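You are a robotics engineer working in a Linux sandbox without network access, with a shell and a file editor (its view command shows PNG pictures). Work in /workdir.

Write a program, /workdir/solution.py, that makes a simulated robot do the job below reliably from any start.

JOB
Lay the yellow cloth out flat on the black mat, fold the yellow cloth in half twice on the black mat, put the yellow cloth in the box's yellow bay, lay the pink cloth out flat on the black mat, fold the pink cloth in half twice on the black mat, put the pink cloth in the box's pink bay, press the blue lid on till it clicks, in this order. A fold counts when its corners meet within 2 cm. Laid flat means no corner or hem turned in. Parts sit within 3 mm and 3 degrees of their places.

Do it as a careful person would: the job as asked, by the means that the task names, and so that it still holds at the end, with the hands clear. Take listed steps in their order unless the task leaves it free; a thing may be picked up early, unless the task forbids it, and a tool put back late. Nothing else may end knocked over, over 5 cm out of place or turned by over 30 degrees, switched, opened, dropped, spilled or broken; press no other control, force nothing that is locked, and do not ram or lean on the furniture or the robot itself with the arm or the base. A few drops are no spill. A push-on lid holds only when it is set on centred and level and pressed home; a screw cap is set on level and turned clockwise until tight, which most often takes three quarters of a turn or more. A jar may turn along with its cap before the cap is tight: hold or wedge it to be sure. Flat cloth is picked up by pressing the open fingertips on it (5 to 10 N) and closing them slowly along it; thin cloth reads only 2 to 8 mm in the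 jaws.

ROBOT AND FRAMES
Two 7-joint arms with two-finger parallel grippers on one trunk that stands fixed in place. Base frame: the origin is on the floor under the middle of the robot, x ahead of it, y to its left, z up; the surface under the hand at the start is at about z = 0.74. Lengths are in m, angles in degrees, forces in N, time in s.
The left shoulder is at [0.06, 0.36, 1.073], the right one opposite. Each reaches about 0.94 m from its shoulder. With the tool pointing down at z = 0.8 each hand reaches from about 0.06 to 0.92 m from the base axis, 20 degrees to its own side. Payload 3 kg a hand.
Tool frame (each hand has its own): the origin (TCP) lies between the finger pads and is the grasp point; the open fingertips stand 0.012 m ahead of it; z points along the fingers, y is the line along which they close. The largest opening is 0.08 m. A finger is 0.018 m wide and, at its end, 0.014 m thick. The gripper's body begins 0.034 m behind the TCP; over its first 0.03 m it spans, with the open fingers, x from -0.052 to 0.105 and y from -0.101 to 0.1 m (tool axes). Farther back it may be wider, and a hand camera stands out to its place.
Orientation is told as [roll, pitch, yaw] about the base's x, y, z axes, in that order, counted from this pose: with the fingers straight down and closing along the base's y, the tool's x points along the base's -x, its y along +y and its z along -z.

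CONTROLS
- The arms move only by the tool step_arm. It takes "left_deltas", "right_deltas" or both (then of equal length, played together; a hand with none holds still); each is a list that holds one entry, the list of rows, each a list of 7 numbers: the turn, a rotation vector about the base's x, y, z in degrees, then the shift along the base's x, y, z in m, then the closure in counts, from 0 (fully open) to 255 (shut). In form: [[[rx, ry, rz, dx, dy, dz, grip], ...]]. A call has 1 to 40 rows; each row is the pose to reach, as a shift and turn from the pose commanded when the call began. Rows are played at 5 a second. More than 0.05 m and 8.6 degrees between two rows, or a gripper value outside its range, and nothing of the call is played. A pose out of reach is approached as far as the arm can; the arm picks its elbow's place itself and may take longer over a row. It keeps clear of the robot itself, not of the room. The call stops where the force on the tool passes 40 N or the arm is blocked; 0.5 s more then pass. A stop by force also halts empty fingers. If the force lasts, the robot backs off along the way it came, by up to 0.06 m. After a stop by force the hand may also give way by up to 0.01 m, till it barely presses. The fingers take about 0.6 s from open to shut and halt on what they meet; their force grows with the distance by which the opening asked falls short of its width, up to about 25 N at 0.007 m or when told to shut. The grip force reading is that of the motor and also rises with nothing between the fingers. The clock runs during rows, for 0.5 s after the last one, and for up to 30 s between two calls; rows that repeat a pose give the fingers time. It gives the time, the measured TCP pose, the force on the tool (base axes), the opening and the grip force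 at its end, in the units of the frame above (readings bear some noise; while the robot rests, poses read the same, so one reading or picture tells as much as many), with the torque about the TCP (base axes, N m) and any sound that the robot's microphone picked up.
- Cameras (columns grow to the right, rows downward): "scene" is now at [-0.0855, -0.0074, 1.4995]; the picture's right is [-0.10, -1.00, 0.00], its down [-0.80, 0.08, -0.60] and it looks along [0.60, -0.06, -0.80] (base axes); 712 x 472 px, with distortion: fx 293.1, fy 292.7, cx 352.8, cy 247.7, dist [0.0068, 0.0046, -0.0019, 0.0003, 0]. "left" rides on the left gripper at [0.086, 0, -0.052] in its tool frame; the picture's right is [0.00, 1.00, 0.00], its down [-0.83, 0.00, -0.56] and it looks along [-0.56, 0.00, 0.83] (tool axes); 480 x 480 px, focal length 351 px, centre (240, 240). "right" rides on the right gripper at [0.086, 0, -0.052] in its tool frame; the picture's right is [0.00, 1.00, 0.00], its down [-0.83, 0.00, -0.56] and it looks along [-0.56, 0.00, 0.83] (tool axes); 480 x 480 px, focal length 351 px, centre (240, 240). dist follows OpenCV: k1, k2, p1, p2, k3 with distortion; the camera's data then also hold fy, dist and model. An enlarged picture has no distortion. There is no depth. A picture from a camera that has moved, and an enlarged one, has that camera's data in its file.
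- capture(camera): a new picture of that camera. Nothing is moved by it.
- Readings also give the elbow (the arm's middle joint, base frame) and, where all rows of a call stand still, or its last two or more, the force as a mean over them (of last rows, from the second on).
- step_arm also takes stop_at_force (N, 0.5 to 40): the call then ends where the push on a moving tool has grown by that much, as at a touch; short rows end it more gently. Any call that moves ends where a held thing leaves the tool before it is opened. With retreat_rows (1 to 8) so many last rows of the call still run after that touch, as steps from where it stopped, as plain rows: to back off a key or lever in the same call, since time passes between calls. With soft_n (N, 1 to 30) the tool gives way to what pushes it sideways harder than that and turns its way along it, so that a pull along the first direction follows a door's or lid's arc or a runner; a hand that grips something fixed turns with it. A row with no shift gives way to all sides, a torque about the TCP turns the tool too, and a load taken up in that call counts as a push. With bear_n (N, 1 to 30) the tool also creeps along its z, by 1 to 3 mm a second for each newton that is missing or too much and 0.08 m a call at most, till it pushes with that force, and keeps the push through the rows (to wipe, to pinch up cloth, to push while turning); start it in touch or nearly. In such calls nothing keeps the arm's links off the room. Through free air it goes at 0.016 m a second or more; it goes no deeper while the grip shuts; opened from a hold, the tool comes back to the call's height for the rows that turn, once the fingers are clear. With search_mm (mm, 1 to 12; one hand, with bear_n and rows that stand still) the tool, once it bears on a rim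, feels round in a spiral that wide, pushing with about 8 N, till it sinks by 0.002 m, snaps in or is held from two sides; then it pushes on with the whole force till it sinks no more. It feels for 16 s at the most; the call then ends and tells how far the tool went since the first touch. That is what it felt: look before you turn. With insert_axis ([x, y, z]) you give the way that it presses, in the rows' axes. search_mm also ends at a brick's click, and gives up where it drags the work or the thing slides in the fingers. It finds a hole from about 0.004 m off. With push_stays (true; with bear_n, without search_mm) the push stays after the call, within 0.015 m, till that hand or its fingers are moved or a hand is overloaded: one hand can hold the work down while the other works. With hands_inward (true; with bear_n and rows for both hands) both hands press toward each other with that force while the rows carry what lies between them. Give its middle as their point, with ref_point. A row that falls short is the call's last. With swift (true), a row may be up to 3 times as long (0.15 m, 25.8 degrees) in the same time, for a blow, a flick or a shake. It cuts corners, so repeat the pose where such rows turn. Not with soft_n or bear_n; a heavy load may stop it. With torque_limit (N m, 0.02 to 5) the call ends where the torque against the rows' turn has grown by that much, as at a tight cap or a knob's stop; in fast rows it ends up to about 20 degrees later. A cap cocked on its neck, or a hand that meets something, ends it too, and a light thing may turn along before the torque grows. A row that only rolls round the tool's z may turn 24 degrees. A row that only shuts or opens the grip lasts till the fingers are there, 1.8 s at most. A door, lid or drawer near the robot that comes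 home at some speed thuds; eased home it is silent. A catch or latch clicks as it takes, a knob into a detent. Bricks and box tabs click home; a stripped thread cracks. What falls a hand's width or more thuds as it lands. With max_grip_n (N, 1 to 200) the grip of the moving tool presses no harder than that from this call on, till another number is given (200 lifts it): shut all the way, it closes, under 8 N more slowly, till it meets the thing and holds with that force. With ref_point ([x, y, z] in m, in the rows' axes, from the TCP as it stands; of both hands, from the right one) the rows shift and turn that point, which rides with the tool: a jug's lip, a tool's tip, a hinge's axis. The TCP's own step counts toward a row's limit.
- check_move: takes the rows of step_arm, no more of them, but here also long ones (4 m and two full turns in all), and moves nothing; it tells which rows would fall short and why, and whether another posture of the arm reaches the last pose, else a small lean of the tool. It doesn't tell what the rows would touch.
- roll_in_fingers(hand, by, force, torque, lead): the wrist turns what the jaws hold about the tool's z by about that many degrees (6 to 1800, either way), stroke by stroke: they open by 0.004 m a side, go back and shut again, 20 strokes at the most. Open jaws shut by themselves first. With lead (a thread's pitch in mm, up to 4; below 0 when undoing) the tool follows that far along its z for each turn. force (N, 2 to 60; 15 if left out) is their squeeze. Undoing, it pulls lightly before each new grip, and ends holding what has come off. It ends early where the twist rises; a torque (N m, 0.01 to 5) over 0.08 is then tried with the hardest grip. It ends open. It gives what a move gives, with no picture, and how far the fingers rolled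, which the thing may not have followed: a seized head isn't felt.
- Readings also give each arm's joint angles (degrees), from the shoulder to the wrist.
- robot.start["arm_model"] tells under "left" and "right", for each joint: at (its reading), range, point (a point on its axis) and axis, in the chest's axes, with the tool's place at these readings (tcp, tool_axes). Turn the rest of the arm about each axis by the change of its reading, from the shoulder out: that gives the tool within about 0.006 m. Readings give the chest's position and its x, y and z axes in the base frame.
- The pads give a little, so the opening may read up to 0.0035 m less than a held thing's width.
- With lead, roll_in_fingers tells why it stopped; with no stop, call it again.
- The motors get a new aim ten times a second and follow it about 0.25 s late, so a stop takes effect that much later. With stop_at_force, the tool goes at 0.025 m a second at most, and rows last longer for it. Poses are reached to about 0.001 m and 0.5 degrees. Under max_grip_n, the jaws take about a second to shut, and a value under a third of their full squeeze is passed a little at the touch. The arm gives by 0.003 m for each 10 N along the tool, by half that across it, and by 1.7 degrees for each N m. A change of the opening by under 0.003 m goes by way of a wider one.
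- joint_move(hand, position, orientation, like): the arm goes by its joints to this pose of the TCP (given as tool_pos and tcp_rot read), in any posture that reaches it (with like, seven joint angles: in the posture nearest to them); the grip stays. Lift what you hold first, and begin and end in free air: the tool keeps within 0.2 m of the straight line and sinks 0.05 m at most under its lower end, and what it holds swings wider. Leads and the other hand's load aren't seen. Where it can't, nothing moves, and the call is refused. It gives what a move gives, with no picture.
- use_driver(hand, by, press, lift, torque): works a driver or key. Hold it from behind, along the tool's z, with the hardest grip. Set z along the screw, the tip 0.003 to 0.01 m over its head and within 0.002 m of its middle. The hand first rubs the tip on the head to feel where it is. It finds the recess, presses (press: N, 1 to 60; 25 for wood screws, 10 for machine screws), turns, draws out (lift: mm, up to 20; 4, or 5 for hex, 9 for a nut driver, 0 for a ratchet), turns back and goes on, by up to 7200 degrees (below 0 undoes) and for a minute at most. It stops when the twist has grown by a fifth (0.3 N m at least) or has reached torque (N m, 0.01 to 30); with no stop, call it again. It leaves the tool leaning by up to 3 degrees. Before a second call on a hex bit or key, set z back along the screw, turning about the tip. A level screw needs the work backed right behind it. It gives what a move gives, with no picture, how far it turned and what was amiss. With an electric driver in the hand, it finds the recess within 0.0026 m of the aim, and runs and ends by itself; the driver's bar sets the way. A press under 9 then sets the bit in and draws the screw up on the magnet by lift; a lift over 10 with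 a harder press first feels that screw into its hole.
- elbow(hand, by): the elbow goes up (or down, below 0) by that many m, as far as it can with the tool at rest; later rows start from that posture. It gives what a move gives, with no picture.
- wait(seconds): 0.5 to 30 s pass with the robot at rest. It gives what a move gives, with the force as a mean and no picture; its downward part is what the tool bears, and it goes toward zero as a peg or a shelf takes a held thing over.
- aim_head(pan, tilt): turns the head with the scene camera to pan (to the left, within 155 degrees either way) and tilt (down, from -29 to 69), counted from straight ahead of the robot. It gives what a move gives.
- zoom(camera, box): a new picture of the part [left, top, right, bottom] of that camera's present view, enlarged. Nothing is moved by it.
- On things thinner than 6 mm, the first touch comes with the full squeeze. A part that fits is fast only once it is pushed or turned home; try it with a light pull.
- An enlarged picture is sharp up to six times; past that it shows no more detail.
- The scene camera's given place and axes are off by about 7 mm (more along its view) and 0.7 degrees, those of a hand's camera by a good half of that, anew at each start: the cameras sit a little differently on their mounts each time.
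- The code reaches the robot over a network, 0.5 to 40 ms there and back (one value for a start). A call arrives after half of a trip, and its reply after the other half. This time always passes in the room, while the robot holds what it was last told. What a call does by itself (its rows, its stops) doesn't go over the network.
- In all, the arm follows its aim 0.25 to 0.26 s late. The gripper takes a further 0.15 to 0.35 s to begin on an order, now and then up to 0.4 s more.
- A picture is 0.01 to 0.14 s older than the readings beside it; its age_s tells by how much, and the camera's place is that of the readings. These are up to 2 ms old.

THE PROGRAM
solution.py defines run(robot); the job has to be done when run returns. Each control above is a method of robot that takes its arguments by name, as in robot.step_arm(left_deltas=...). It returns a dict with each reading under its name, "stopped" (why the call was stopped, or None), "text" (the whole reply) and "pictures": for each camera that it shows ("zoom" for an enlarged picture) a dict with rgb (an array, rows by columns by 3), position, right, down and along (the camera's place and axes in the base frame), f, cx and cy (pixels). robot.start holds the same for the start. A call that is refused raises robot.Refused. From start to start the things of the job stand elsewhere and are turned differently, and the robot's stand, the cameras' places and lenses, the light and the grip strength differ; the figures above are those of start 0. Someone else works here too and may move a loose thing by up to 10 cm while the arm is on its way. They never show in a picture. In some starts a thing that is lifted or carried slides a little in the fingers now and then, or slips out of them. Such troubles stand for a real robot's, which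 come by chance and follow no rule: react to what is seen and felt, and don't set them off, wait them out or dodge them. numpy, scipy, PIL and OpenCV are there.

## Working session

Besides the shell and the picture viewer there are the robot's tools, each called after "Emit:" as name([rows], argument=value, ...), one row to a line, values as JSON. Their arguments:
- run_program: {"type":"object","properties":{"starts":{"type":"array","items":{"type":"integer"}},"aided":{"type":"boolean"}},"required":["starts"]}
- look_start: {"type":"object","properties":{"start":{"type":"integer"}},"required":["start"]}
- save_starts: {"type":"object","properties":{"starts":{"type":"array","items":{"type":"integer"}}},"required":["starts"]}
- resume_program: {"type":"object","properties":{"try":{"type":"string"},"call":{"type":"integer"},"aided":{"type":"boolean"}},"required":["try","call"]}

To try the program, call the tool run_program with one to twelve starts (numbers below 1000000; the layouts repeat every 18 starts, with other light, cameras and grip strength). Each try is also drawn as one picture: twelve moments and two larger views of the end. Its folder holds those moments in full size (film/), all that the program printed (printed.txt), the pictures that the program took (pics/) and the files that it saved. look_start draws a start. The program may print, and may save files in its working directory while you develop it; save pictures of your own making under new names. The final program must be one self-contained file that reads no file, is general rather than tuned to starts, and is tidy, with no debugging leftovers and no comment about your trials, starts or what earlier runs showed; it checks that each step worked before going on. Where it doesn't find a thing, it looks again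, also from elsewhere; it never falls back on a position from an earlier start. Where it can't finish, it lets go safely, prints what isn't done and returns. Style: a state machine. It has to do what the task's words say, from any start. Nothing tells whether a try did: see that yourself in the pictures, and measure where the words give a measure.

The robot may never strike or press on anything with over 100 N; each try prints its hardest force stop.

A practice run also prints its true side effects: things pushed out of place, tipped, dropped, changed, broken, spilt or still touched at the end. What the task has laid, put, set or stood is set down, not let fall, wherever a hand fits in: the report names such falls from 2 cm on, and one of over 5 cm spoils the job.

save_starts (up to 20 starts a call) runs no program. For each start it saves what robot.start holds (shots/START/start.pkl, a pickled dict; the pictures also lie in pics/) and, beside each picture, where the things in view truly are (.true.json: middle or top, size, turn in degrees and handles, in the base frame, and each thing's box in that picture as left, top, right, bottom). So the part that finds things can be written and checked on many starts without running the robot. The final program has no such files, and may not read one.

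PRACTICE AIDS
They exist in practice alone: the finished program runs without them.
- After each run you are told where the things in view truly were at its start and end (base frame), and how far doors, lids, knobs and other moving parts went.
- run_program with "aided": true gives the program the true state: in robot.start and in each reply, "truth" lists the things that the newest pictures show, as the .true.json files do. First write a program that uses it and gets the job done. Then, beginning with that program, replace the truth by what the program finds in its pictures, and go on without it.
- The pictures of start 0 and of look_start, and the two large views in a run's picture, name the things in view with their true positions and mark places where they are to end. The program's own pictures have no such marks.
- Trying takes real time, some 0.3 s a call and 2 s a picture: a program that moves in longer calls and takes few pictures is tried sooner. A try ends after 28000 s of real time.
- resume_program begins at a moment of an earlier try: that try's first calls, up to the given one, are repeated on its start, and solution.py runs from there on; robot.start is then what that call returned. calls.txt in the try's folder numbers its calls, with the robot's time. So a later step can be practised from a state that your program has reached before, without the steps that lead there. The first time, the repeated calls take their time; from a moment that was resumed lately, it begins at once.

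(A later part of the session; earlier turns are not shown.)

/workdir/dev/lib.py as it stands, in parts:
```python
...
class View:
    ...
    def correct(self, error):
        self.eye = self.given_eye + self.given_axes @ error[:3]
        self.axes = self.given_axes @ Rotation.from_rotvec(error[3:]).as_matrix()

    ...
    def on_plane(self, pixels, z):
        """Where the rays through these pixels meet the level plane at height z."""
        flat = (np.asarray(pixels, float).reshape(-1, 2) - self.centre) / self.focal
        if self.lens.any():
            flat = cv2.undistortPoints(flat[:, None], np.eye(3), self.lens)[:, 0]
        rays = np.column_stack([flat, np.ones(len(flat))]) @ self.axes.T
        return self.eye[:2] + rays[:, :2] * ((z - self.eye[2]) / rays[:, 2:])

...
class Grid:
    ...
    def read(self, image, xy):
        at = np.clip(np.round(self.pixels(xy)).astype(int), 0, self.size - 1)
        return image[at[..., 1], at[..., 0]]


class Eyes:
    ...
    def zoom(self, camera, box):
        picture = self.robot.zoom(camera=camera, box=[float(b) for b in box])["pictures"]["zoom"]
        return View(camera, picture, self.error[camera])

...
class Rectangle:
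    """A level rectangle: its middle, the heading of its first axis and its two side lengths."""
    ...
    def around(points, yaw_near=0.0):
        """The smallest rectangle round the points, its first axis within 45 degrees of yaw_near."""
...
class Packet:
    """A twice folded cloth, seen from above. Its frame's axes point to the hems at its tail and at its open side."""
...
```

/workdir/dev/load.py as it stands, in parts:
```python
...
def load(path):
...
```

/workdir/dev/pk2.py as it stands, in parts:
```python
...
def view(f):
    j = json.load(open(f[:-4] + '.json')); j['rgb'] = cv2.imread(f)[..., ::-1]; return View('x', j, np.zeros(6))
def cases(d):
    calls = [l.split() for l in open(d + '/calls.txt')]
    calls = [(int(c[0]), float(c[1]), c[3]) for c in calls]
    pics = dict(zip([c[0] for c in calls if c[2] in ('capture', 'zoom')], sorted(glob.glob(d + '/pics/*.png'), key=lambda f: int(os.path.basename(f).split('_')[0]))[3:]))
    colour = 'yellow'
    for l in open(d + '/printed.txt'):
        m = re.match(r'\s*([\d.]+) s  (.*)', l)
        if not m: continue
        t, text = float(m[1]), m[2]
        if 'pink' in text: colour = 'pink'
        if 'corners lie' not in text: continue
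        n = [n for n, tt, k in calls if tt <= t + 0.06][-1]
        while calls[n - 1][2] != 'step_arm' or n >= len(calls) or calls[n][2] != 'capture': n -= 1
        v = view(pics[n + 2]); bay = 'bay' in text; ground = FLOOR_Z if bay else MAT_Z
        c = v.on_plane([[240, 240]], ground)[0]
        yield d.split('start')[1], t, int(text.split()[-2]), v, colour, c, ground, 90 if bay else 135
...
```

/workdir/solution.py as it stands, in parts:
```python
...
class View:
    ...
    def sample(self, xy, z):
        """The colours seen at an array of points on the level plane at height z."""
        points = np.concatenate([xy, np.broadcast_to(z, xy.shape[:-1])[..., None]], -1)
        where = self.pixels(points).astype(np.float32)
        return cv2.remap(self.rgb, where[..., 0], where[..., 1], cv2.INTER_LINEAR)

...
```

View /workdir/dev/m.png

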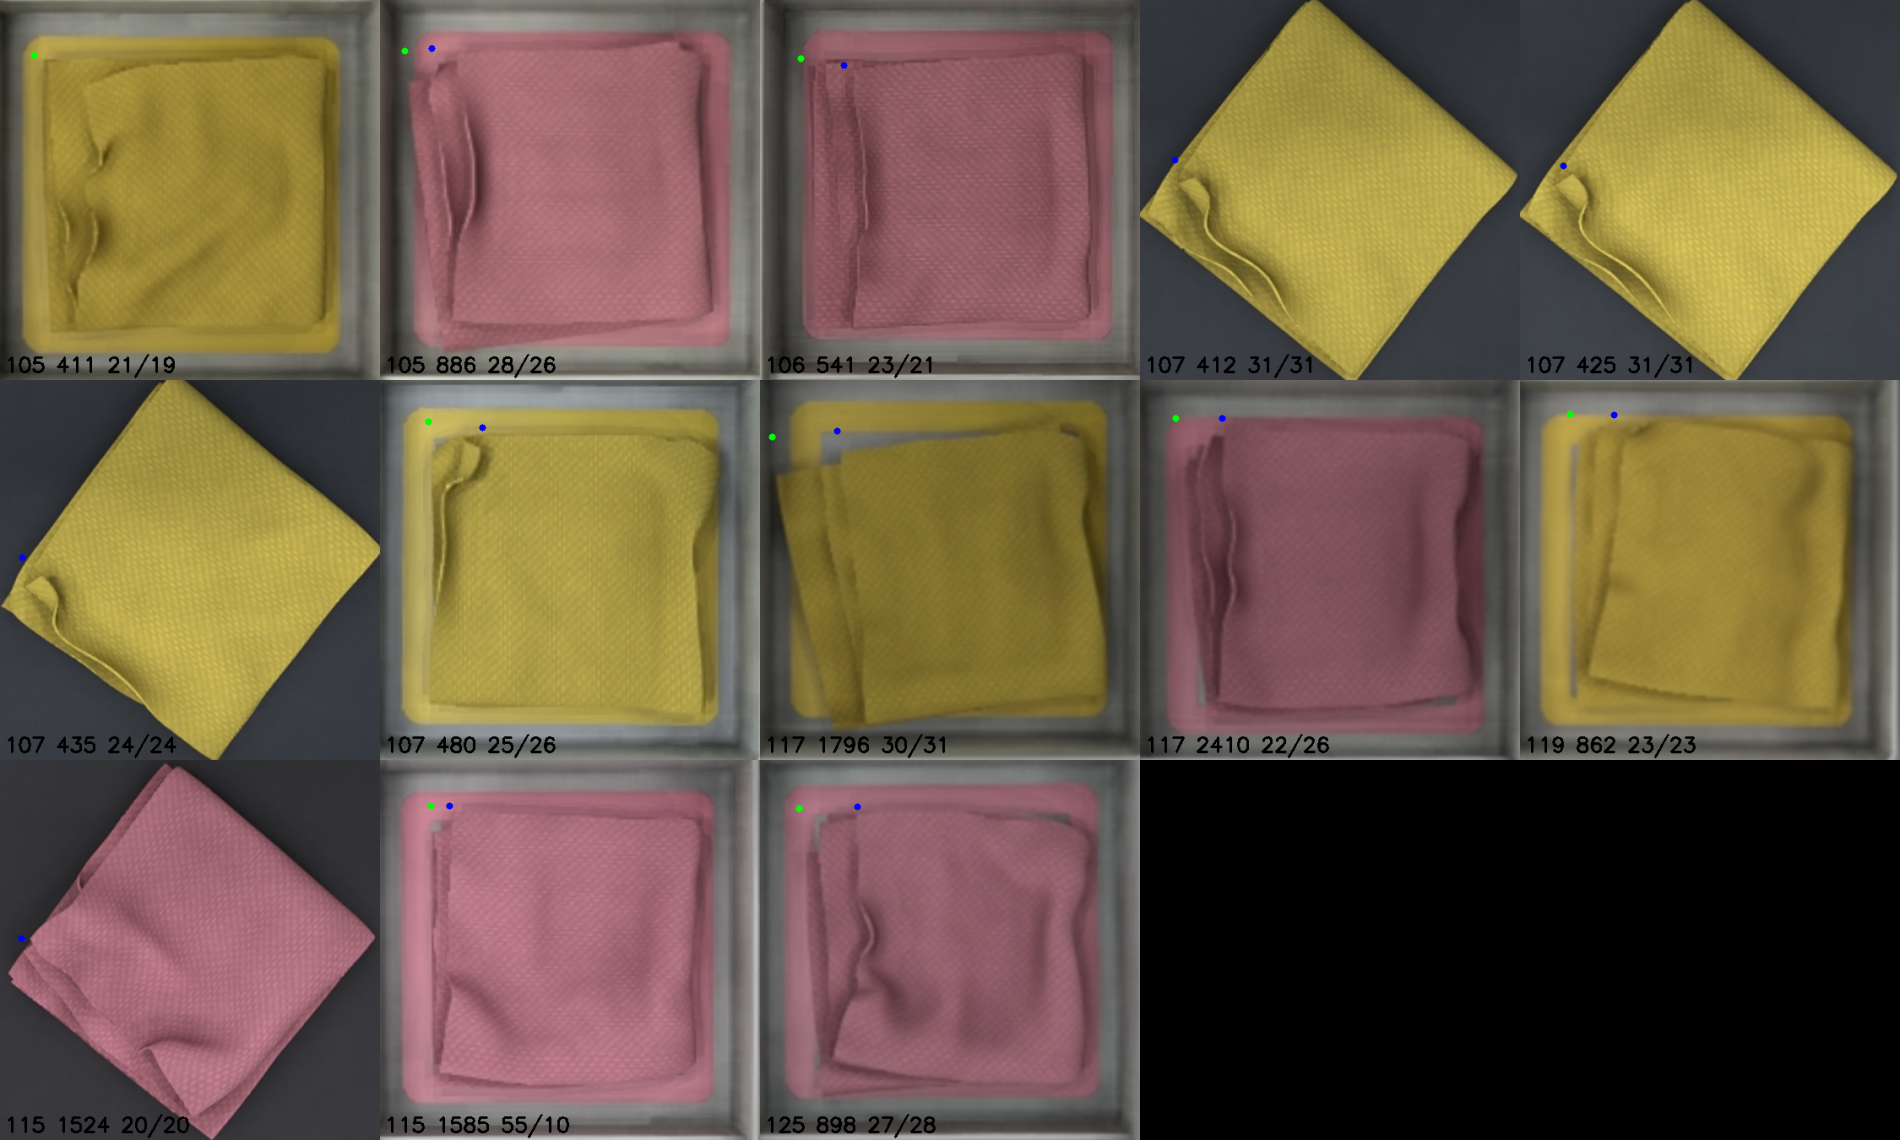

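```bash
cd /workdir/dev; cat lib.py; diff <(sed -n '/^class Packet/,/^# ----/p' old/final_a.py) <(sed -n '/^class Packet/,/^# ----/p' old/final_b.py); cat > pk3.py <<'EOF'
import sys, pickle
import pk2, sights
from solution import *
out = []
for d in sys.argv[1:]:
    r = sights.Run(d); print(d, (r.eyes.error['right'] * 1000).round(1))
    for name, t, said, v, colour, c, ground, tail in pk2.cases(d):
        v.correct(r.eyes.error['right']); c = v.on_plane([[240, 240]], ground)[0]
        p = Packet(v, colour, c, ground, tail)
        print(name, t, said, 'now %.0f' % (1000 * p.spread), 'lag', (p.lag * 1000).round(), 'lead', (p.lead * 1000).round(), 'size', (Rectangle.around(p.edge, tail).size * 1000).round())
        out.append((name, t, said, v, colour, c, ground, tail))
pickle.dump(out, open('pk.pkl', 'wb'))
EOF
time python3 pk3.py ../runs/14[235]_start*; python3 -c "
from PIL import Image; import glob
f=sorted(glob.glob('/workdir/runs/143_start119/pics/*zoom.png'))[-1]; im=Image.open(f); print(f, im.mode, im.size, im.format)"
```

```text
"""Flatten, fold and box two cloths with a two-armed robot, then press the lid on."""
import collections
import contextlib
import copy
import functools
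import itertools
import math

import cv2
import numpy as np
from scipy import ndimage, optimize
from scipy.spatial.transform import Rotation

HANDS = ("left", "right")
SIDE = {"left": 1.0, "right": -1.0}
SHOULDER = {"left": np.array([0.06, 0.36, 1.073]), "right": np.array([0.06, -0.36, 1.073])}
TOOL_DOWN = np.diag([-1.0, 1.0, -1.0])
CAMERA_PLACE = np.array([0.086, 0.0, -0.052])
CAMERA_LEAN = math.atan2(0.56, 0.83)
TIP = 0.012
FINGER = 0.014
OPEN = 0.08
TABLE_Z = 0.74
MAT_Z = 0.742
MAT_SIZE = 0.33
CLOTH_SIZE = 0.258
BOX_SIZE = (0.35, 0.176)
RIM_Z = 0.78
FLOOR_Z = 0.744


# ---------------------------------------------------------------- geometry

def unit(v):
    v = np.asarray(v, float)
    return v / max(np.linalg.norm(v), 1e-12)


def dist(a, b):
    return float(np.linalg.norm(np.asarray(a, float) - np.asarray(b, float)))


def perp(v):
    return np.array([-v[1], v[0]])


def cross(a, b):
    return a[..., 0] * b[..., 1] - a[..., 1] * b[..., 0]


def heading(v):
    return math.degrees(math.atan2(v[1], v[0]))


def direction(degrees):
    return np.array([math.cos(math.radians(degrees)), math.sin(math.radians(degrees))])


def wrap(angle, period=360.0, about=0.0):
    """The angle, shifted by whole periods to lie nearest to `about`."""
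    return (angle - about + period / 2) % period - period / 2 + about


def pose(xy, z, yaw=0.0, pitch=0.0, roll=0.0):
    """A tool pose as x, y, z, roll, pitch, yaw."""
    return np.array([xy[0], xy[1], z, roll, pitch, yaw], float)


def tool_axes(p):
    return Rotation.from_euler("xyz", p[3:], degrees=True).as_matrix() @ TOOL_DOWN


def aimed(eye, target, yaw=0.0):
    """The tool pose that puts the hand camera at `eye`, looking at `target`."""
    d = Rotation.from_euler("z", -yaw, degrees=True).apply(unit(np.subtract(target, eye)))
    roll = math.asin(np.clip(d[1] / math.cos(CAMERA_LEAN), -1, 1))
    pitch = math.atan2(math.tan(CAMERA_LEAN), math.cos(roll)) - math.atan2(d[0], -d[2])
    p = pose(eye, eye[2], yaw, math.degrees(pitch), math.degrees(roll))
    p[:3] -= tool_axes(p) @ CAMERA_PLACE
    return p


def stretch_of_arm(hand, p):
    """Distance from the shoulder to the wrist at a tool pose; the arm is straight at 0.719 m."""
    z = tool_axes(p)[:, 2]
    flange = p[:3] - 0.207 * z
    back = SHOULDER[hand] - flange
    return dist(flange + 0.088 * unit(back - z * (back @ z)), SHOULDER[hand])


# ---------------------------------------------------------------- arms

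class Mishap(Exception):
    """A step did not go as planned."""


class Arms:
    """Both arms, driven through absolute tool poses."""

    def __init__(self, robot):
        self.robot = robot
        self.reply = robot.start
        self.aim = {h: np.zeros(6) for h in HANDS}
        self.gap = {}
        self.heard = ""
        for h in HANDS:
            self.aim[h] = self.measured(h)
            self.gap[h] = OPEN if self.width(h) > 0.07 else 0.0

    def measured(self, hand):
        p = np.array([*self.reply[hand + "_tool_pos"], *self.reply[hand + "_tcp_rot"]], float)
        p[5] = wrap(p[5], about=self.aim[hand][5])
        return p

    def force(self, hand):
        return np.array(self.reply[hand + "_contact_force"], float)

    def width(self, hand):
        return self.reply[hand + "_grip_width"]

    def _deltas(self, hand, poses, gaps):
        start = self.aim[hand]
        undo = tool_axes(start).T
        rows = []
        for p, gap in zip(poses, gaps):
            turn = Rotation.from_matrix(tool_axes(p) @ undo).as_rotvec(degrees=True)
            closure = int(round(255 * (1 - np.clip(gap / OPEN, 0, 1))))
            rows.append([*map(float, turn), *map(float, p[:3] - start[:3]), closure])
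        return [rows]

    def play(self, rows, gaps=None, **options):
        """Play equally long lists of poses; False if the robot stopped short."""
        count = len(next(iter(rows.values())))
        gaps = {h: (gaps or {}).get(h, [self.gap[h]] * count) for h in rows}
        first = 0
        while first < count:
            last = first + 1
            while (last < min(count, first + 40)
                   and all(abs(rows[h][last][5] - self.aim[h][5]) < 160 for h in rows)):
                last += 1
            deltas = {h + "_deltas": self._deltas(h, rows[h][first:last], gaps[h][first:last]) for h in rows}
            self.reply = self.robot.step_arm(**deltas, **options)
            stopped = bool(self.reply["stopped"])
            self.heard += str(self.reply.get("heard") or "")
            trace("step", self, options)  # DEV
            for h in rows:
                self.aim[h] = np.array(rows[h][last - 1], float)
                self.gap[h] = gaps[h][last - 1]
                found = self.measured(h)
                astray = dist(found[:3], self.aim[h][:3]) > 0.012 or np.abs(found - self.aim[h])[3:].max() > 4
                if stopped or astray or "bear_n" in options or "out of reach" in self.reply["text"]:
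                    stopped |= astray and "out of reach" in self.reply["text"]
                    self.aim[h] = found
            if stopped:
                return False
            first = last
        return True

    def rows_through(self, ways, step, turn):
        """Rows that lead the hands, in step with each other, through their way points."""
        rows = {h: [] for h in ways}
        at = {h: self.aim[h] for h in ways}
        for goals in zip(*ways.values()):
            goals = dict(zip(ways, goals))
            count = max(max(dist(goals[h][:3], at[h][:3]) / step, dist(goals[h][3:], at[h][3:]) / turn)
                        for h in ways)
            count = max(1, math.ceil(count))
            for h in ways:
                rows[h] += [at[h] + (goals[h] - at[h]) * (i + 1) / count for i in range(count)]
            at = goals
        return rows

    def move(self, ways, step=0.045, turn=8.0, rest=0, **options):
        ways = {h: np.atleast_2d(w) for h, w in ways.items()}
        rows = self.rows_through(ways, step, turn)
        return self.play({h: r + [r[-1]] * rest for h, r in rows.items()}, **options)

    def go(self, ways, **options):
        """A move that has to reach its end."""
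        if not self.move(ways, **options):
            raise Mishap(self.hindrance())

    def hindrance(self):
        """Why the last move fell short."""
        return self.reply["stopped"] or " ".join(line for line in self.reply["text"].split("\n") if "reach" in line)

    def travel(self, ways, rest=0):
        """A quick move through free air."""
        self.go(ways, step=0.085, turn=16.0, rest=rest, swift=True)

    def cramped(self, hand):
        """Whether the elbow has wandered far to one side, or the upper arm or the forearm is wound up."""
        joints = self.reply[hand + "_joint angles"]
        elbow = SIDE[hand] * self.reply[hand + "_elbow"][1]
        return not 0.2 < elbow < 0.54 or abs(joints[2]) > 55 or abs(joints[4]) > 90

    def resume_posture(self, hand, p):
        """Go by the joints to a pose, in about the posture that the arm had at first."""
        self.reply = self.robot.joint_move(hand=hand, position=p[:3].tolist(), orientation=p[3:].tolist(),
                                           like=list(self.robot.start[hand + "_joint angles"]))
        trace("step", self, "joint_move"); trace("joints", self.reply[hand + "_joint angles"])  # DEV
        self.aim[hand] = p
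        self.aim[hand] = self.measured(hand)

    def shifted(self, hand, dx=0.0, dy=0.0, dz=0.0):
        return self.aim[hand] + [dx, dy, dz, 0, 0, 0]

    def set_gap(self, gaps, **options):
        return self.play({h: [self.aim[h]] for h in gaps}, {h: [g] for h, g in gaps.items()}, **options)


# ---------------------------------------------------------------- cameras

class View:
    """A picture together with its camera, corrected by the mount's calibrated error."""

    def __init__(self, camera, picture, error):
        self.camera = camera
        self.rgb = np.ascontiguousarray(picture["rgb"], np.uint8)
        self.focal = np.array([picture["f"], picture.get("fy", picture["f"])], float)
        self.centre = np.array([picture["cx"], picture["cy"]], float) - 0.5
        self.lens = np.array(picture.get("dist", np.zeros(5)), float)
        self.given_eye = np.array(picture["position"], float)
        self.given_axes = np.column_stack([picture["right"], picture["down"], picture["along"]])
        self.correct(error)

    def correct(self, error):
        self.eye = self.given_eye + self.given_axes @ error[:3]
        self.axes = self.given_axes @ Rotation.from_rotvec(error[3:]).as_matrix()

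    def pixels(self, points):
        local = (np.asarray(points, float) - self.eye) @ self.axes
        depth = np.maximum(local[..., 2], 1e-6)
        x, y = local[..., 0] / depth, local[..., 1] / depth
        if self.lens.any():
            k1, k2, p1, p2, k3 = self.lens
            r2 = np.minimum(x * x + y * y, 4.0)
            k = 1 + r2 * (k1 + r2 * (k2 + r2 * k3))
            x, y = (x * k + 2 * p1 * x * y + p2 * (r2 + 2 * x * x),
                    y * k + p1 * (r2 + 2 * y * y) + 2 * p2 * x * y)
        return np.stack([x, y], -1) * self.focal + self.centre

    def on_plane(self, pixels, z):
        """Where the rays through these pixels meet the level plane at height z."""
        flat = (np.asarray(pixels, float).reshape(-1, 2) - self.centre) / self.focal
        if self.lens.any():
            flat = cv2.undistortPoints(flat[:, None], np.eye(3), self.lens)[:, 0]
        rays = np.column_stack([flat, np.ones(len(flat))]) @ self.axes.T
        return self.eye[:2] + rays[:, :2] * ((z - self.eye[2]) / rays[:, 2:])

    def sample(self, xy, z):
        """The colours seen at an array of points on the level plane at height z."""
        points = np.concatenate([xy, np.broadcast_to(z, xy.shape[:-1])[..., None]], -1)
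        where = self.pixels(points).astype(np.float32)
        return cv2.remap(self.rgb, where[..., 0], where[..., 1], cv2.INTER_LINEAR)

    def from_above(self, grid, z, image=None):
        """The picture (or an image of its size) redrawn on a map of the level plane at height z."""
        image = self.rgb if image is None else image
        if self.lens.any():
            where = self.pixels(with_height(grid.points, z)).astype(np.float32)
            return cv2.remap(image, where[..., 0], where[..., 1], cv2.INTER_LINEAR)
        to_world = np.column_stack([[0, -grid.cell, 0], [-grid.cell, 0, 0], [*grid.origin, z] - self.eye])
        lens = np.array([[self.focal[0], 0, self.centre[0]], [0, self.focal[1], self.centre[1]], [0, 0, 1]])
        return cv2.warpPerspective(image, lens @ self.axes.T @ to_world, (grid.size, grid.size),
                                   flags=cv2.INTER_LINEAR | cv2.WARP_INVERSE_MAP)

    def raised(self, xy, z_from, z_to):
        """Points seen on one level plane, moved along their rays to another."""
        return self.eye[:2] + (xy - self.eye[:2]) * (self.eye[2] - z_to) / (self.eye[2] - z_from)


class Grid:
    """A square map of the table: rows run toward the robot, columns to its right."""

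    def __init__(self, centre, half, cell):
        self.cell = cell
        self.size = int(round(2 * half / cell))
        self.origin = np.asarray(centre[:2], float) + (self.size - 1) * cell / 2

    def points(self):
        return self.xy(np.stack(np.meshgrid(np.arange(self.size), np.arange(self.size)), -1))

    def cells(self, mask):
        return self.xy(np.argwhere(mask)[:, ::-1])

    def xy(self, pixels):
        return self.origin - np.asarray(pixels, float)[..., ::-1] * self.cell

    def pixels(self, xy):
        return ((self.origin - np.asarray(xy, float)) / self.cell)[..., ::-1]

    def read(self, image, xy):
        at = np.clip(np.round(self.pixels(xy)).astype(int), 0, self.size - 1)
        return image[at[..., 1], at[..., 0]]


class Eyes:
    """The three cameras and what is known of their mounting errors."""

    def __init__(self, robot):
        self.robot = robot
        self.error = {camera: np.zeros(6) for camera in ("scene", *HANDS)}

    def capture(self, camera):
        picture = self.robot.capture(camera=camera)["pictures"][camera]
        return View(camera, picture, self.error[camera])

    def zoom(self, camera, box):
        picture = self.robot.zoom(camera=camera, box=[float(b) for b in box])["pictures"]["zoom"]
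        return View(camera, picture, self.error[camera])

    def zoom_on(self, whole, points):
        """An enlarged picture of the part of the view `whole` that holds these points."""
        height, width = whole.rgb.shape[:2]
        pixels = whole.pixels(points)
        low, high = pixels.min(0), pixels.max(0)
        scale = float(np.clip(max((high - low) / [width, height]), 1 / 6, 1.0))
        size = np.array([width, height]) * scale
        corner = np.clip((low + high - size) / 2, 0, [width, height] - size)
        return self.zoom(whole.camera, [*corner, *(corner + size)])

    def sharpen(self, whole, mask, factor=3):
        """A hand camera's view at a finer scale, pieced together from enlargements of the masked part."""
        fine = copy.copy(whole)
        fine.rgb = cv2.resize(whole.rgb, None, fx=factor, fy=factor, interpolation=cv2.INTER_CUBIC)
        fine.focal, fine.centre = whole.focal * factor, (whole.centre + 0.5) * factor - 0.5
        size = len(mask) // factor
        wanted = cv2.dilate(mask.astype(np.uint8), disc(4)) > 0
        starts = []
        for used in (np.flatnonzero(wanted.any(0)), np.flatnonzero(wanted.any(1))):
            low, span = used[0], used[-1] + 1 - used[0]
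            count = math.ceil(span / size)
            row = low + (span - count * size) // 2 + size * np.arange(count)
            starts.append(np.clip(row, 0, len(mask) - size))
        for left, top in itertools.product(*starts):
            if mask[top:top + size, left:left + size].any():
                tile = self.zoom(whole.camera, [left, top, left + size, top + size])
                target = fine.rgb[top * factor:(top + size) * factor, left * factor:(left + size) * factor]
                piece = cv2.resize(tile.rgb, target.shape[1::-1]).astype(np.float32)
                target[:] = np.clip(piece * (target.mean((0, 1)) / piece.mean((0, 1))), 0, 255)
        return fine


class Rectangle:
    """A level rectangle: its middle, the heading of its first axis and its two side lengths."""

    def __init__(self, centre, yaw, size):
        self.centre = np.array(centre, float)
        self.yaw = float(yaw)
        self.size = np.array(size, float)

    @property
    def axes(self):
        return np.array([direction(self.yaw), direction(self.yaw + 90)])

    def at(self, local):
        return self.centre + np.asarray(local, float) @ self.axes

    def local(self, xy):
        return (np.asarray(xy, float) - self.centre) @ self.axes.T
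< truncated lines 363-1931 >
... if plan:
            return (*plan, tip)
    return None


def was_tried(tip, places):
    return any(dist(tip.xy, place) < 0.055 for place in places)


import pickle, time
_T0 = time.time()
CAP = [3000]; _H = []; _N = [0]; _O = [0]
def _write(name, im):
    cv2.imwrite(name + ".jpg", im[..., ::-1], [cv2.IMWRITE_JPEG_QUALITY, 92])
def trace(kind, *a):
    if kind == "step":
        arms, opt = a; l = arms.reply
        print("   . t=%.1f r%.0f" % (l["time_s"], time.time() - _T0), *["%s %s %s F%s w%.4f g%.0f e%s j%.0f" % (h[0].upper(), np.round(l[h + "_tool_pos"], 3).tolist(), np.round(l[h + "_tcp_rot"]).astype(int).tolist(), np.round(l[h + "_contact_force"]).astype(int).tolist(), l[h + "_grip_width"], l[h + "_grip_force"], np.round(l[h + "_elbow"], 2).tolist(), l[h + "_joint angles"][4]) for h in ("left", "right")], opt or "", ("STOP:" + l["stopped"][:150]) if l["stopped"] else "", *[s[:200] for s in l["text"].split("\n") if s and not s.startswith(("time_s", "left_", "right_", "chest", "head", "left joints", "right joints", "stopped in", "force stops", "stops so"))], flush=True)
    elif kind == "STATE":
        print(kind, *a, flush=True)
        if a[-1] > CAP[0]: raise SystemExit("sim time cap")
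    elif kind == "calib":
        x, r, n = a
        print("calib mat", np.round(x[:4], 4), "rms %.2f" % np.sqrt(np.mean(np.minimum(r[:-18] ** 2, 4))), n, np.round(x[4:] * 1000, 1).tolist())
    elif kind == "state":
        w = a[0]; t = w.table
        print("RESTORE", repr(dict(error={k: v.round(5).tolist() for k, v in w.eyes.error.items()}, mat=[*t.mat.centre.round(4).tolist(), round(t.mat.yaw, 2)], box=[*t.box.centre.round(4).tolist(), round(t.box.yaw, 2)])))
    elif kind == "look":
        s = a[0]; r = s.rectangle
        print("   area %.4f %s yaw %.0f fill %.3f at %s" % (s.area, r.size.round(4), r.yaw, s.area / r.size.prod(), r.centre.round(3)))
    elif kind == "shape":
        name, s = a
        if name in ("strip", "notch"):
            r = Rectangle.around(s.edge, -40)
            u, v = np.meshgrid(np.arange(-0.15, 0.15, 0.0003), np.arange(0.085, -0.085, -0.0003))
            _write("%02d_%s" % (_N[0], name), s.views[0].sample(r.at(np.stack([u, v], -1)), MAT_Z + 0.003))
        else:
            _write("%02d_%s" % (_N[0], name), s.views[0 if name == "packet" else 1].from_above(Grid(s.centre, 0.1, 0.0003), MAT_Z + 0.006))
    elif kind == "hem":
        im = a[0].copy(); k = np.arange(0, len(im), 6)
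        im[k, a[1][k]] = (0, 255, 0); im[k, a[2][k]] = (0, 0, 255)
        im = cv2.resize(im.transpose(1, 0, 2), None, fx=2.5, fy=1, interpolation=cv2.INTER_NEAREST)
        cv2.putText(im, "%.3f" % a[3], (5, 200), 0, 0.6, (255, 255, 255), 1); _O[0] += 1; _H.append(im)
        if "DEVDIR" not in globals(): _write("%02d_hem%02d" % (_N[0], _O[0]), im)
    elif kind == "corner":
        w, mid, c = a; out = unit(c - mid)
        h = "left" if mid[1] > w.table.mat.centre[1] - 0.1 else "right"
        v = w.pictures_from({h: vantage(h, np.array([*(c + out * 0.10), 0.97]), [*c, 0.748])})[0]
        z = w.eyes.zoom_on(v, with_height(Rectangle(c, 0, (0.09, 0.09)).corners(), 0.748))
        g = Grid(c - out * 0.012, 0.04, 0.00016); im = z.from_above(g, 0.748).copy()
        cv2.line(im, (10, 485), (10 + 125, 485), (0, 255, 0), 3)
        _write("%02d_corner" % _N[0], im)
    elif kind == "inbay":
        w, v, bay = a; z = w.eyes.zoom_on(v, with_height(bay.corners(0.012), FLOOR_Z)); trace("save", "inbay", dict(whole=v, fine=z, bay=bay))
        im = z.from_above(Grid(bay.centre, 0.1, 0.0003), FLOOR_Z + 0.006).copy(); cv2.line(im, (10, 650), (77, 650), (0, 255, 0), 3); _write("%02d_bay" % _N[0], im)
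    elif kind == "save":
        _N[0] += 1
        name = "%02d_%s" % (_N[0], a[0])
        def plain(o):
            if isinstance(o, View):
                d = dict(o.__dict__); d["rgb"] = cv2.imencode(".png", o.rgb)[1]; return ("View", d)
            if isinstance(o, Rectangle): return ("Rect", dict(o.__dict__))
            if isinstance(o, (list, tuple)): return [plain(i) for i in o]
            if isinstance(o, dict): return {k: plain(v) for k, v in o.items()}
            return o
        pickle.dump(plain(a[1]), open(name + ".pkl", "wb")); print("saved", name, "real %.0f" % (time.time() - _T0))
    elif kind == "own":
        _O[0] += 1; cv2.imwrite("%02d_own%02d%s.jpg" % (_N[0], _O[0], a[1][0]), a[0].eyes.zoom(a[1], [130, 200, 350, 420]).rgb[..., ::-1])
    elif kind == "hang":
        if a[0].arms.aim["left"][1] - a[0].arms.aim["right"][1] < 0.14: [_write("%02d_hang%s" % (_N[0], h[0]), a[0].eyes.zoom(h, [60, 30, 420, 390]).rgb) for h in HANDS]
    elif kind == "img":
        print("  ", a[0], _N[0]); _write("%02d_%s" % (_N[0], a[0]), a[1])
    else:
        print(kind, *[np.round(i, 4).tolist() if isinstance(i, (np.ndarray, float)) else i for i in a], flush=True)


def draw_sight(sight, marks=(), centre=None, half=0.2, cell=0.0008, edges=(), gap=None):
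    grid = Grid(sight.centre if centre is None else centre, half, cell)
    v = sight.views[1]
    im = v.from_above(grid, MAT_Z + 0.005).copy()
    at = lambda t, d=0.0: grid.pixels(v.raised(t.xy + t.out * d, MAT_Z + t.height, MAT_Z + 0.005))
    for i, t in enumerate(sight.tips):
        p, q = at(t), at(t, 0.02)
        col = (0, 255, 0) if t.belief > 0.5 else (0, 200, 255)
        cv2.line(im, tuple((p + (q - p) * 0.15).astype(int)), tuple((p + (q - p) * 0.5).astype(int)), col, 1)
        cv2.putText(im, "%d" % min(99, t.belief * 100), tuple((q + [-9, 5]).astype(int)), 0, 0.5, col, 1, cv2.LINE_AA)
    for k, (val, a, b) in enumerate(sorted(edges, key=lambda e: -e[0])[:2]):
        col = [(0, 0, 255), (255, 255, 255)][k]
        cv2.line(im, tuple(at(a).astype(int)), tuple(at(b).astype(int)), col, 1, cv2.LINE_AA)
        cv2.putText(im, "%d" % (val * 100), tuple(((at(a) + at(b)) / 2).astype(int)), 0, 0.7, col, 2, cv2.LINE_AA)
    for m in marks:
        for k in (1, -1):
            q = Rectangle(m.xy + k * direction(m.yaw + 90) * ((m.gap if gap is None else gap) / 2 + 0.007), m.yaw, (0.018, 0.014))
            cv2.polylines(im, [grid.pixels(q.corners()).astype(np.int32)], True, (255, 0, 0) if m.pressed else (255, 0, 255), 1, cv2.LINE_AA)
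    cv2.putText(im, "%d" % (sight.area * 1e4), (5, grid.size - 8), 0, 0.8, (0, 255, 255), 2, cv2.LINE_AA)
    return im

def draw_packet(view, p, z):
    g = Grid(p.centre, 0.1, 0.0004); im = view.from_above(g, z + 0.005).copy()
    r = Rectangle.around(p.edge, heading(p.axes[0])); c = p.centre + r.size / 2 @ p.axes
    cv2.line(im, (10, 490), (60, 490), (0, 255, 0), 3)
    cv2.putText(im, "lag %.0f %.0f lead %.0f %.0f sp %.0f" % (*(p.lag * 1000), *(p.lead * 1000), p.spread * 1000), (5, 475), 0, 0.6, (255, 255, 255), 2)
    return im
calib mat [0.5952 0.0697 0.0101 0.3116] rms 0.26 [100, 100, 100, 100, 100] [5.6, 0.6, -5.9, -2.9, -22.7, -14.5, 0.2, -0.7, 1.5, 4.9, 5.0, -2.9, 2.2, 1.0, 1.4, -4.4, -0.1, -10.7]
../runs/142_start105 [  2.2   1.    1.4  -4.4  -0.1 -10.7]
105 374.0 11 now 11 lag [7. 9.] lead [0. 0.] size [132. 132.]
105 386.0 12 now 12 lag [0. 6.] lead [10.  0.] size [132. 132.]
105 411.3 21 now 19 lag [0. 0.] lead [19.  2.] size [141. 134.]
105 422.1 14 now 14 lag [13.  4.] lead [0. 1.] size [137. 135.]
105 433.1 13 now 13 lag [12.  4.] lead [0. 2.] size [142. 136.]
105 444.7 12 now 14 lag [11.  4.] lead [0. 3.] size [139. 137.]
105 846.2 8 now 8 lag [8. 1.] lead [0. 1.] size [135. 132.]
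105 860.2 12 now 19 lag [1. 1.] lead [18.  0.] size [137. 131.]
105 885.6 28 now 26 lag [10.  0.] lead [11. 14.] size [145. 143.]
105 897.6 9 now 9 lag [8. 3.] lead [0. 2.] size [136. 135.]
calib mat [ 0.6446  0.0703 -0.0038  0.3094] rms 0.20 [100, 100, 98, 100, 96] [-8.4, -2.3, 4.1, -5.6, 7.6, 4.7, 2.6, 3.8, 1.9, 0.2, -7.6, 3.8, -4.4, -0.8, -5.9, -2.2, 1.6, 1.7]
../runs/142_start114 [-4.4 -0.8 -5.9 -2.2  1.6  1.7]
114 407.4 9 now 9 lag [9. 1.] lead [0. 2.] size [132. 134.]
114 421.3 9 now 9 lag [1. 0.] lead [8. 4.] size [133. 135.]
114 447.2 19 now 24 lag [20.  0.] lead [ 0. 13.] size [138. 145.]
114 458.2 9 now 31 lag [7. 0.] lead [23.  8.] size [147. 143.]
114 627.3 8 now 8 lag [8. 0.] lead [0. 0.] size [130. 133.]
114 639.6 8 now 8 lag [1. 0.] lead [4. 7.] size [132. 136.]
114 667.4 19 now 25 lag [23.  0.] lead [ 0. 11.] size [147. 148.]
114 677.8 6 now 35 lag [11.  0.] lead [21. 12.] size [149. 148.]
calib mat [0.4947 0.1192 0.0066 0.31  ] rms 0.25 [100, 91, 100, 100, 100] [-0.5, -5.1, 1.8, 9.4, -11.5, -2.9, 1.8, -0.9, 2.8, 2.4, 5.7, -10.3, -3.1, -0.3, -5.0, -0.7, 2.9, -10.1]
../runs/143_start106 [ -3.1  -0.3  -5.   -0.7   2.9 -10.1]
106 244.9 8 now 8 lag [0. 0.] lead [7. 2.] size [131. 133.]
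106 270.0 16 now 16 lag [14.  6.] lead [0. 0.] size [140. 135.]
106 281.8 15 now 24 lag [13.  4.] lead [11.  0.] size [146. 133.]
106 295.3 17 now 18 lag [11.  6.] lead [6. 0.] size [144. 134.]
106 308.3 17 now 18 lag [12.  3.] lead [6. 0.] size [145. 133.]
106 515.5 2 now 2 lag [0. 0.] lead [0. 1.] size [128. 131.]
106 541.0 23 now 21 lag [21.  2.] lead [0. 1.] size [138. 132.]
106 552.6 6 now 6 lag [6. 0.] lead [0. 0.] size [130. 131.]
calib mat [0.4461 0.0706 0.0052 0.3121] rms 0.33 [100, 99, 100, 100, 100] [3.8, -6.0, -3.5, 1.1, 2.6, 10.5, -2.1, -0.2, -1.3, 9.9, -0.1, -3.8, 4.3, 2.7, 0.3, -4.7, -1.7, -9.4]
../runs/143_start107 [ 4.3  2.7  0.3 -4.7 -1.7 -9.4]
107 412.1 31 now 31 lag [31.  0.] lead [0. 2.] size [131. 131.]
107 425.0 31 now 31 lag [31.  5.] lead [0. 0.] size [131. 131.]
107 435.2 24 now 24 lag [24.  0.] lead [0. 0.] size [136. 132.]
107 444.6 16 now 16 lag [16.  0.] lead [0. 0.] size [139. 133.]
107 454.8 14 now 15 lag [15.  0.] lead [0. 0.] size [140. 133.]
107 480.4 25 now 28 lag [28.  2.] lead [0. 0.] size [138. 135.]
107 492.8 16 now 18 lag [17.  5.] lead [0. 0.] size [144. 136.]
107 505.1 18 now 22 lag [6. 5.] lead [15.  0.] size [144. 138.]
107 517.1 18 now 19 lag [14.  5.] lead [4. 0.] size [149. 139.]
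calib mat [6.453e-01 6.960e-02 3.000e-04 3.097e-01] rms 0.15 [100, 100, 100, 100, 100] [0.4, 6.7, 0.3, -3.1, -11.3, 9.0, 0.4, -0.5, -1.2, 1.2, 3.5, -1.7, -3.6, -1.5, 3.6, 4.6, -6.9, 1.7]
../runs/143_start117 [-3.6 -1.5  3.6  4.6 -6.9  1.7]
117 1755.2 13 now 13 lag [12.  1.] lead [0. 0.] size [135. 131.]
117 1770.4 13 now 13 lag [7. 0.] lead [5. 1.] size [137. 132.]
117 1796.5 30 now 31 lag [31.  0.] lead [0. 0.] size [154. 139.]
117 1807.8 12 now 12 lag [9. 0.] lead [3. 0.] size [142. 144.]
117 2385.0 5 now 4 lag [0. 1.] lead [1. 3.] size [130. 134.]
117 2410.0 22 now 25 lag [22.  0.] lead [ 0. 12.] size [143. 142.]
117 2420.8 12 now 21 lag [13.  0.] lead [ 2. 14.] size [145. 146.]
calib mat [ 0.6445  0.1201 -0.0068  0.3094] rms 0.24 [100, 100, 92, 98, 96] [0.2, -0.6, 7.0, 1.2, -1.6, 4.5, 3.5, -0.5, -3.2, 2.3, -7.2, 12.2, -2.2, -3.1, -2.2, -3.1, 0.3, 2.7]
../runs/143_start119 [-2.2 -3.1 -2.2 -3.1  0.3  2.7]
119 818.7 16 now 16 lag [16.  4.] lead [0. 0.] size [131. 134.]
119 833.0 13 now 13 lag [10.  0.] lead [0. 7.] size [130. 137.]
119 861.7 23 now 24 lag [22.  0.] lead [ 0. 11.] size [135. 147.]
119 872.8 9 now 23 lag [6. 4.] lead [15.  6.] size [147. 147.]
119 1109.2 10 now 10 lag [8. 2.] lead [0. 4.] size [133. 135.]
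119 1121.5 11 now 12 lag [9. 0.] lead [0. 7.] size [133. 140.]
119 1149.5 18 now 33 lag [28.  0.] lead [ 0. 17.] size [148. 147.]
119 1160.1 14 now 30 lag [16.  0.] lead [ 9. 17.] size [148. 148.]
119 1170.8 12 now 44 lag [ 1. 12.] lead [41.  4.] size [149. 147.]
119 1181.2 11 now 36 lag [9. 0.] lead [25. 11.] size [148. 147.]
calib mat [6.442e-01 7.070e-02 5.000e-04 3.058e-01] rms 0.16 [100, 100, 100, 100, 100] [0.5, -4.8, 0.4, -10.9, 6.2, 1.0, -4.5, 0.9, -5.4, -4.8, -1.7, -4.2, 1.4, 1.6, 4.2, -4.5, 4.5, -0.6]
../runs/145_start112 [ 1.4  1.6  4.2 -4.5  4.5 -0.6]
112 354.0 8 now 8 lag [8. 2.] lead [0. 1.] size [128. 131.]
112 366.2 10 now 10 lag [0. 0.] lead [6. 7.] size [131. 137.]
112 394.3 14 now 13 lag [12.  3.] lead [0. 0.] size [137. 131.]
112 405.4 8 now 12 lag [3. 1.] lead [8. 1.] size [139. 131.]
112 686.9 3 now 4 lag [0. 1.] lead [3. 0.] size [129. 130.]
112 711.9 17 now 19 lag [0. 0.] lead [18.  7.] size [138. 136.]
112 722.8 9 now 9 lag [8. 0.] lead [0. 3.] size [135. 134.]
calib mat [0.5461 0.069  0.0105 0.3099] rms 0.25 [100, 90, 100, 100, 100] [6.1, -2.0, 26.1, 5.1, -1.8, -3.6, 1.8, -2.2, -4.6, 1.8, 5.4, -10.0, -2.7, -1.7, -2.2, 11.9, 3.5, -5.6]
../runs/145_start115 [-2.7 -1.7 -2.2 11.9  3.5 -5.6]
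115 572.5 8 now 6 lag [0. 5.] lead [3. 0.] size [130. 131.]
115 586.5 6 now 6 lag [6. 1.] lead [0. 1.] size [131. 132.]
115 613.0 18 now 18 lag [16.  5.] lead [0. 3.] size [140. 138.]
115 623.8 19 now 25 lag [13.  3.] lead [12.  3.] size [146. 136.]
115 829.1 10 now 10 lag [10.  0.] lead [0. 0.] size [137. 133.]
115 840.2 10 now 10 lag [10.  1.] lead [0. 0.] size [137. 133.]
115 865.1 14 now 19 lag [18.  2.] lead [0. 0.] size [136. 136.]
115 875.8 8 now 10 lag [6. 5.] lead [2. 1.] size [136. 135.]
115 1524.5 20 now 20 lag [20.  0.] lead [0. 0.] size [132. 131.]
115 1537.0 16 now 16 lag [16.  2.] lead [0. 1.] size [132. 131.]
115 1546.0 14 now 14 lag [14.  1.] lead [0. 1.] size [130. 132.]
115 1574.6 19 now 20 lag [18.  2.] lead [0. 5.] size [133. 136.]
115 1585.2 55 now 10 lag [9. 0.] lead [0. 5.] size [133. 135.]
115 1597.3 14 now 14 lag [9. 6.] lead [0. 5.] size [135. 143.]
115 1608.2 14 now 15 lag [8. 6.] lead [0. 6.] size [134. 143.]
calib mat [ 0.5445 -0.0292 -0.0077  0.3095] rms 0.21 [100, 100, 100, 100, 96] [0.4, 3.1, 6.6, 2.3, 13.6, 3.3, -1.6, 2.2, -2.2, 4.6, -2.1, 10.3, -0.9, -0.4, -4.6, 1.2, -5.2, 9.6]
../runs/145_start116 [-0.9 -0.4 -4.6  1.2 -5.2  9.6]
116 336.1 9 now 9 lag [0. 9.] lead [0. 0.] size [128. 130.]
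116 346.8 2 now 1 lag [0. 0.] lead [0. 1.] size [128. 132.]
116 371.4 14 now 19 lag [1. 0.] lead [17.  4.] size [138. 133.]
116 381.9 6 now 14 lag [0. 4.] lead [14.  0.] size [135. 135.]
116 647.0 10 now 10 lag [9. 3.] lead [0. 2.] size [131. 135.]
116 658.7 11 now 11 lag [9. 0.] lead [0. 6.] size [132. 135.]
116 683.9 18 now 21 lag [21.  0.] lead [0. 0.] size [139. 131.]
116 695.8 15 now 23 lag [14.  0.] lead [8. 1.] size [146. 134.]
116 708.1 8 now 20 lag [9. 0.] lead [11.  0.] size [143. 130.]
calib mat [ 0.4452  0.0698 -0.0047  0.3097] rms 0.22 [100, 100, 100, 100, 100] [-0.1, -1.3, -4.8, 8.0, 4.7, 3.5, -2.5, 3.0, -0.7, 2.4, -2.3, -0.6, 2.6, 1.3, 0.5, -12.8, 7.4, 8.7]
../runs/145_start125 [  2.6   1.3   0.5 -12.8   7.4   8.7]
125 341.7 12 now 15 lag [ 0. 12.] lead [9. 0.] size [133. 133.]
125 355.6 11 now 11 lag [0. 6.] lead [9. 0.] size [132. 134.]
125 382.3 15 now 16 lag [13.  9.] lead [0. 0.] size [137. 137.]
125 395.4 10 now 16 lag [13.  4.] lead [3. 0.] size [144. 136.]
125 859.5 18 now 18 lag [16.  7.] lead [0. 0.] size [133. 130.]
125 873.1 14 now 14 lag [14.  0.] lead [0. 0.] size [134. 129.]
125 897.7 27 now 28 lag [28.  0.] lead [0. 7.] size [140. 136.]
125 908.3 9 now 14 lag [13.  2.] lead [0. 3.] size [143. 135.]
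/workdir/runs/143_start119/pics/997_zoom.png RGB (480, 480) PNG
real	0m12.862s
user	0m14.130s
sys	0m0.723s
```

```bash
cd /workdir/dev; python3 - <<'EOF'
s = open('pk2.py').read()
s = s.replace("        v = view(pics[n + 2]);", "        while calls[n][2] in ('capture', 'zoom'): n += 1\n        v = view(pics[n]);")
open('pk2.py', 'w').write(s)
EOF
python3 pk3.py ../runs/14[235]_start* | grep -v "calib\|runs" | awk '{d=$3-$5; if (d>2||d<-2||$3>=20) print}'
```

```text
105 411.3 21 now 21 lag [20.  7.] lead [0. 0.] size [135. 131.]
105 860.2 12 now 19 lag [1. 1.] lead [18.  0.] size [137. 131.]
105 885.6 28 now 28 lag [24.  3.] lead [ 0. 10.] size [143. 142.]
106 541.0 23 now 23 lag [23.  1.] lead [0. 1.] size [136. 132.]
107 412.1 31 now 31 lag [31.  0.] lead [0. 2.] size [131. 131.]
107 425.0 31 now 31 lag [31.  5.] lead [0. 0.] size [131. 131.]
107 435.2 24 now 24 lag [24.  0.] lead [0. 0.] size [136. 132.]
107 480.4 25 now 25 lag [25.  0.] lead [0. 3.] size [138. 135.]
117 1796.5 30 now 30 lag [30.  0.] lead [0. 0.] size [152. 133.]
117 2410.0 22 now 22 lag [20.  3.] lead [0. 8.] size [136. 139.]
119 861.7 23 now 23 lag [22.  0.] lead [0. 7.] size [132. 140.]
115 1524.5 20 now 20 lag [20.  0.] lead [0. 0.] size [132. 131.]
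115 1585.2 55 now 10 lag [9. 2.] lead [0. 3.] size [131. 134.]
115 1608.2 14 now 53 lag [ 8. 53.] lead [0. 0.] size [132. 143.]
125 341.7 12 now 15 lag [ 0. 12.] lead [9. 0.] size [133. 133.]
125 897.7 27 now 27 lag [26.  1.] lead [0. 3.] size [138. 134.]
```

```bash
cd /workdir/dev; cat > pk4.py <<'EOF'
import sys, pickle
sys.path.insert(0, '/workdir')
import solution as S
from solution import *
old = S.hem_inset
def new(view, z, corner, along, inward):
    a, b = np.meshgrid(np.arange(0.0, 0.024, 0.0004), np.arange(-0.004, 0.063, 0.0004))
    strength = 0.0
    for slope in np.linspace(-0.36, 0.36, 19):
        points = corner + a[..., None] * along + (b + slope * (a - 0.012))[..., None] * inward
        grey = np.log(view.sample(points, z).astype(np.float32).sum(2) + 10)
        steps = np.subtract(*(ndimage.gaussian_filter1d(grey, blur, axis=0, order=1) for blur in (1.5, 5)))
        low, high = np.percentile(steps, (30, 70), axis=1)
        strength = np.maximum(strength, np.maximum(low, -high))
    peaks = (strength == ndimage.maximum_filter1d(strength, 11)) & (strength > 0.0075) & (b[:, 0] < 0.055)
    return b[peaks, 0].max(initial=0.0)
rng = np.random.default_rng(0)
for name, t, said, v, colour, c, ground, tail in pickle.load(open('pk.pkl', 'rb')):
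    res = []
    jit = rng.normal(0, 0.002, (4, 2))
    for f in (old, new):
        S.hem_inset = f
        res.append([round(1000 * Packet(v, colour, c + j, ground, tail).spread) for j in jit])
    if res[0] != res[1] or max(res[1]) > said + 4 or said > 35: print(name, t, said, res)
EOF
time python3 pk4.py
```

```text
112 405.4 8 [[55, 55, 8, 8], [8, 8, 8, 8]]
115 1585.2 55 [[10, 10, 10, 10], [10, 10, 10, 10]]
115 1608.2 14 [[53, 53, 14, 15], [14, 14, 14, 15]]
125 897.7 27 [[60, 27, 60, 27], [27, 27, 27, 27]]
real	1m21.065s
user	1m20.415s
sys	0m3.059s
```

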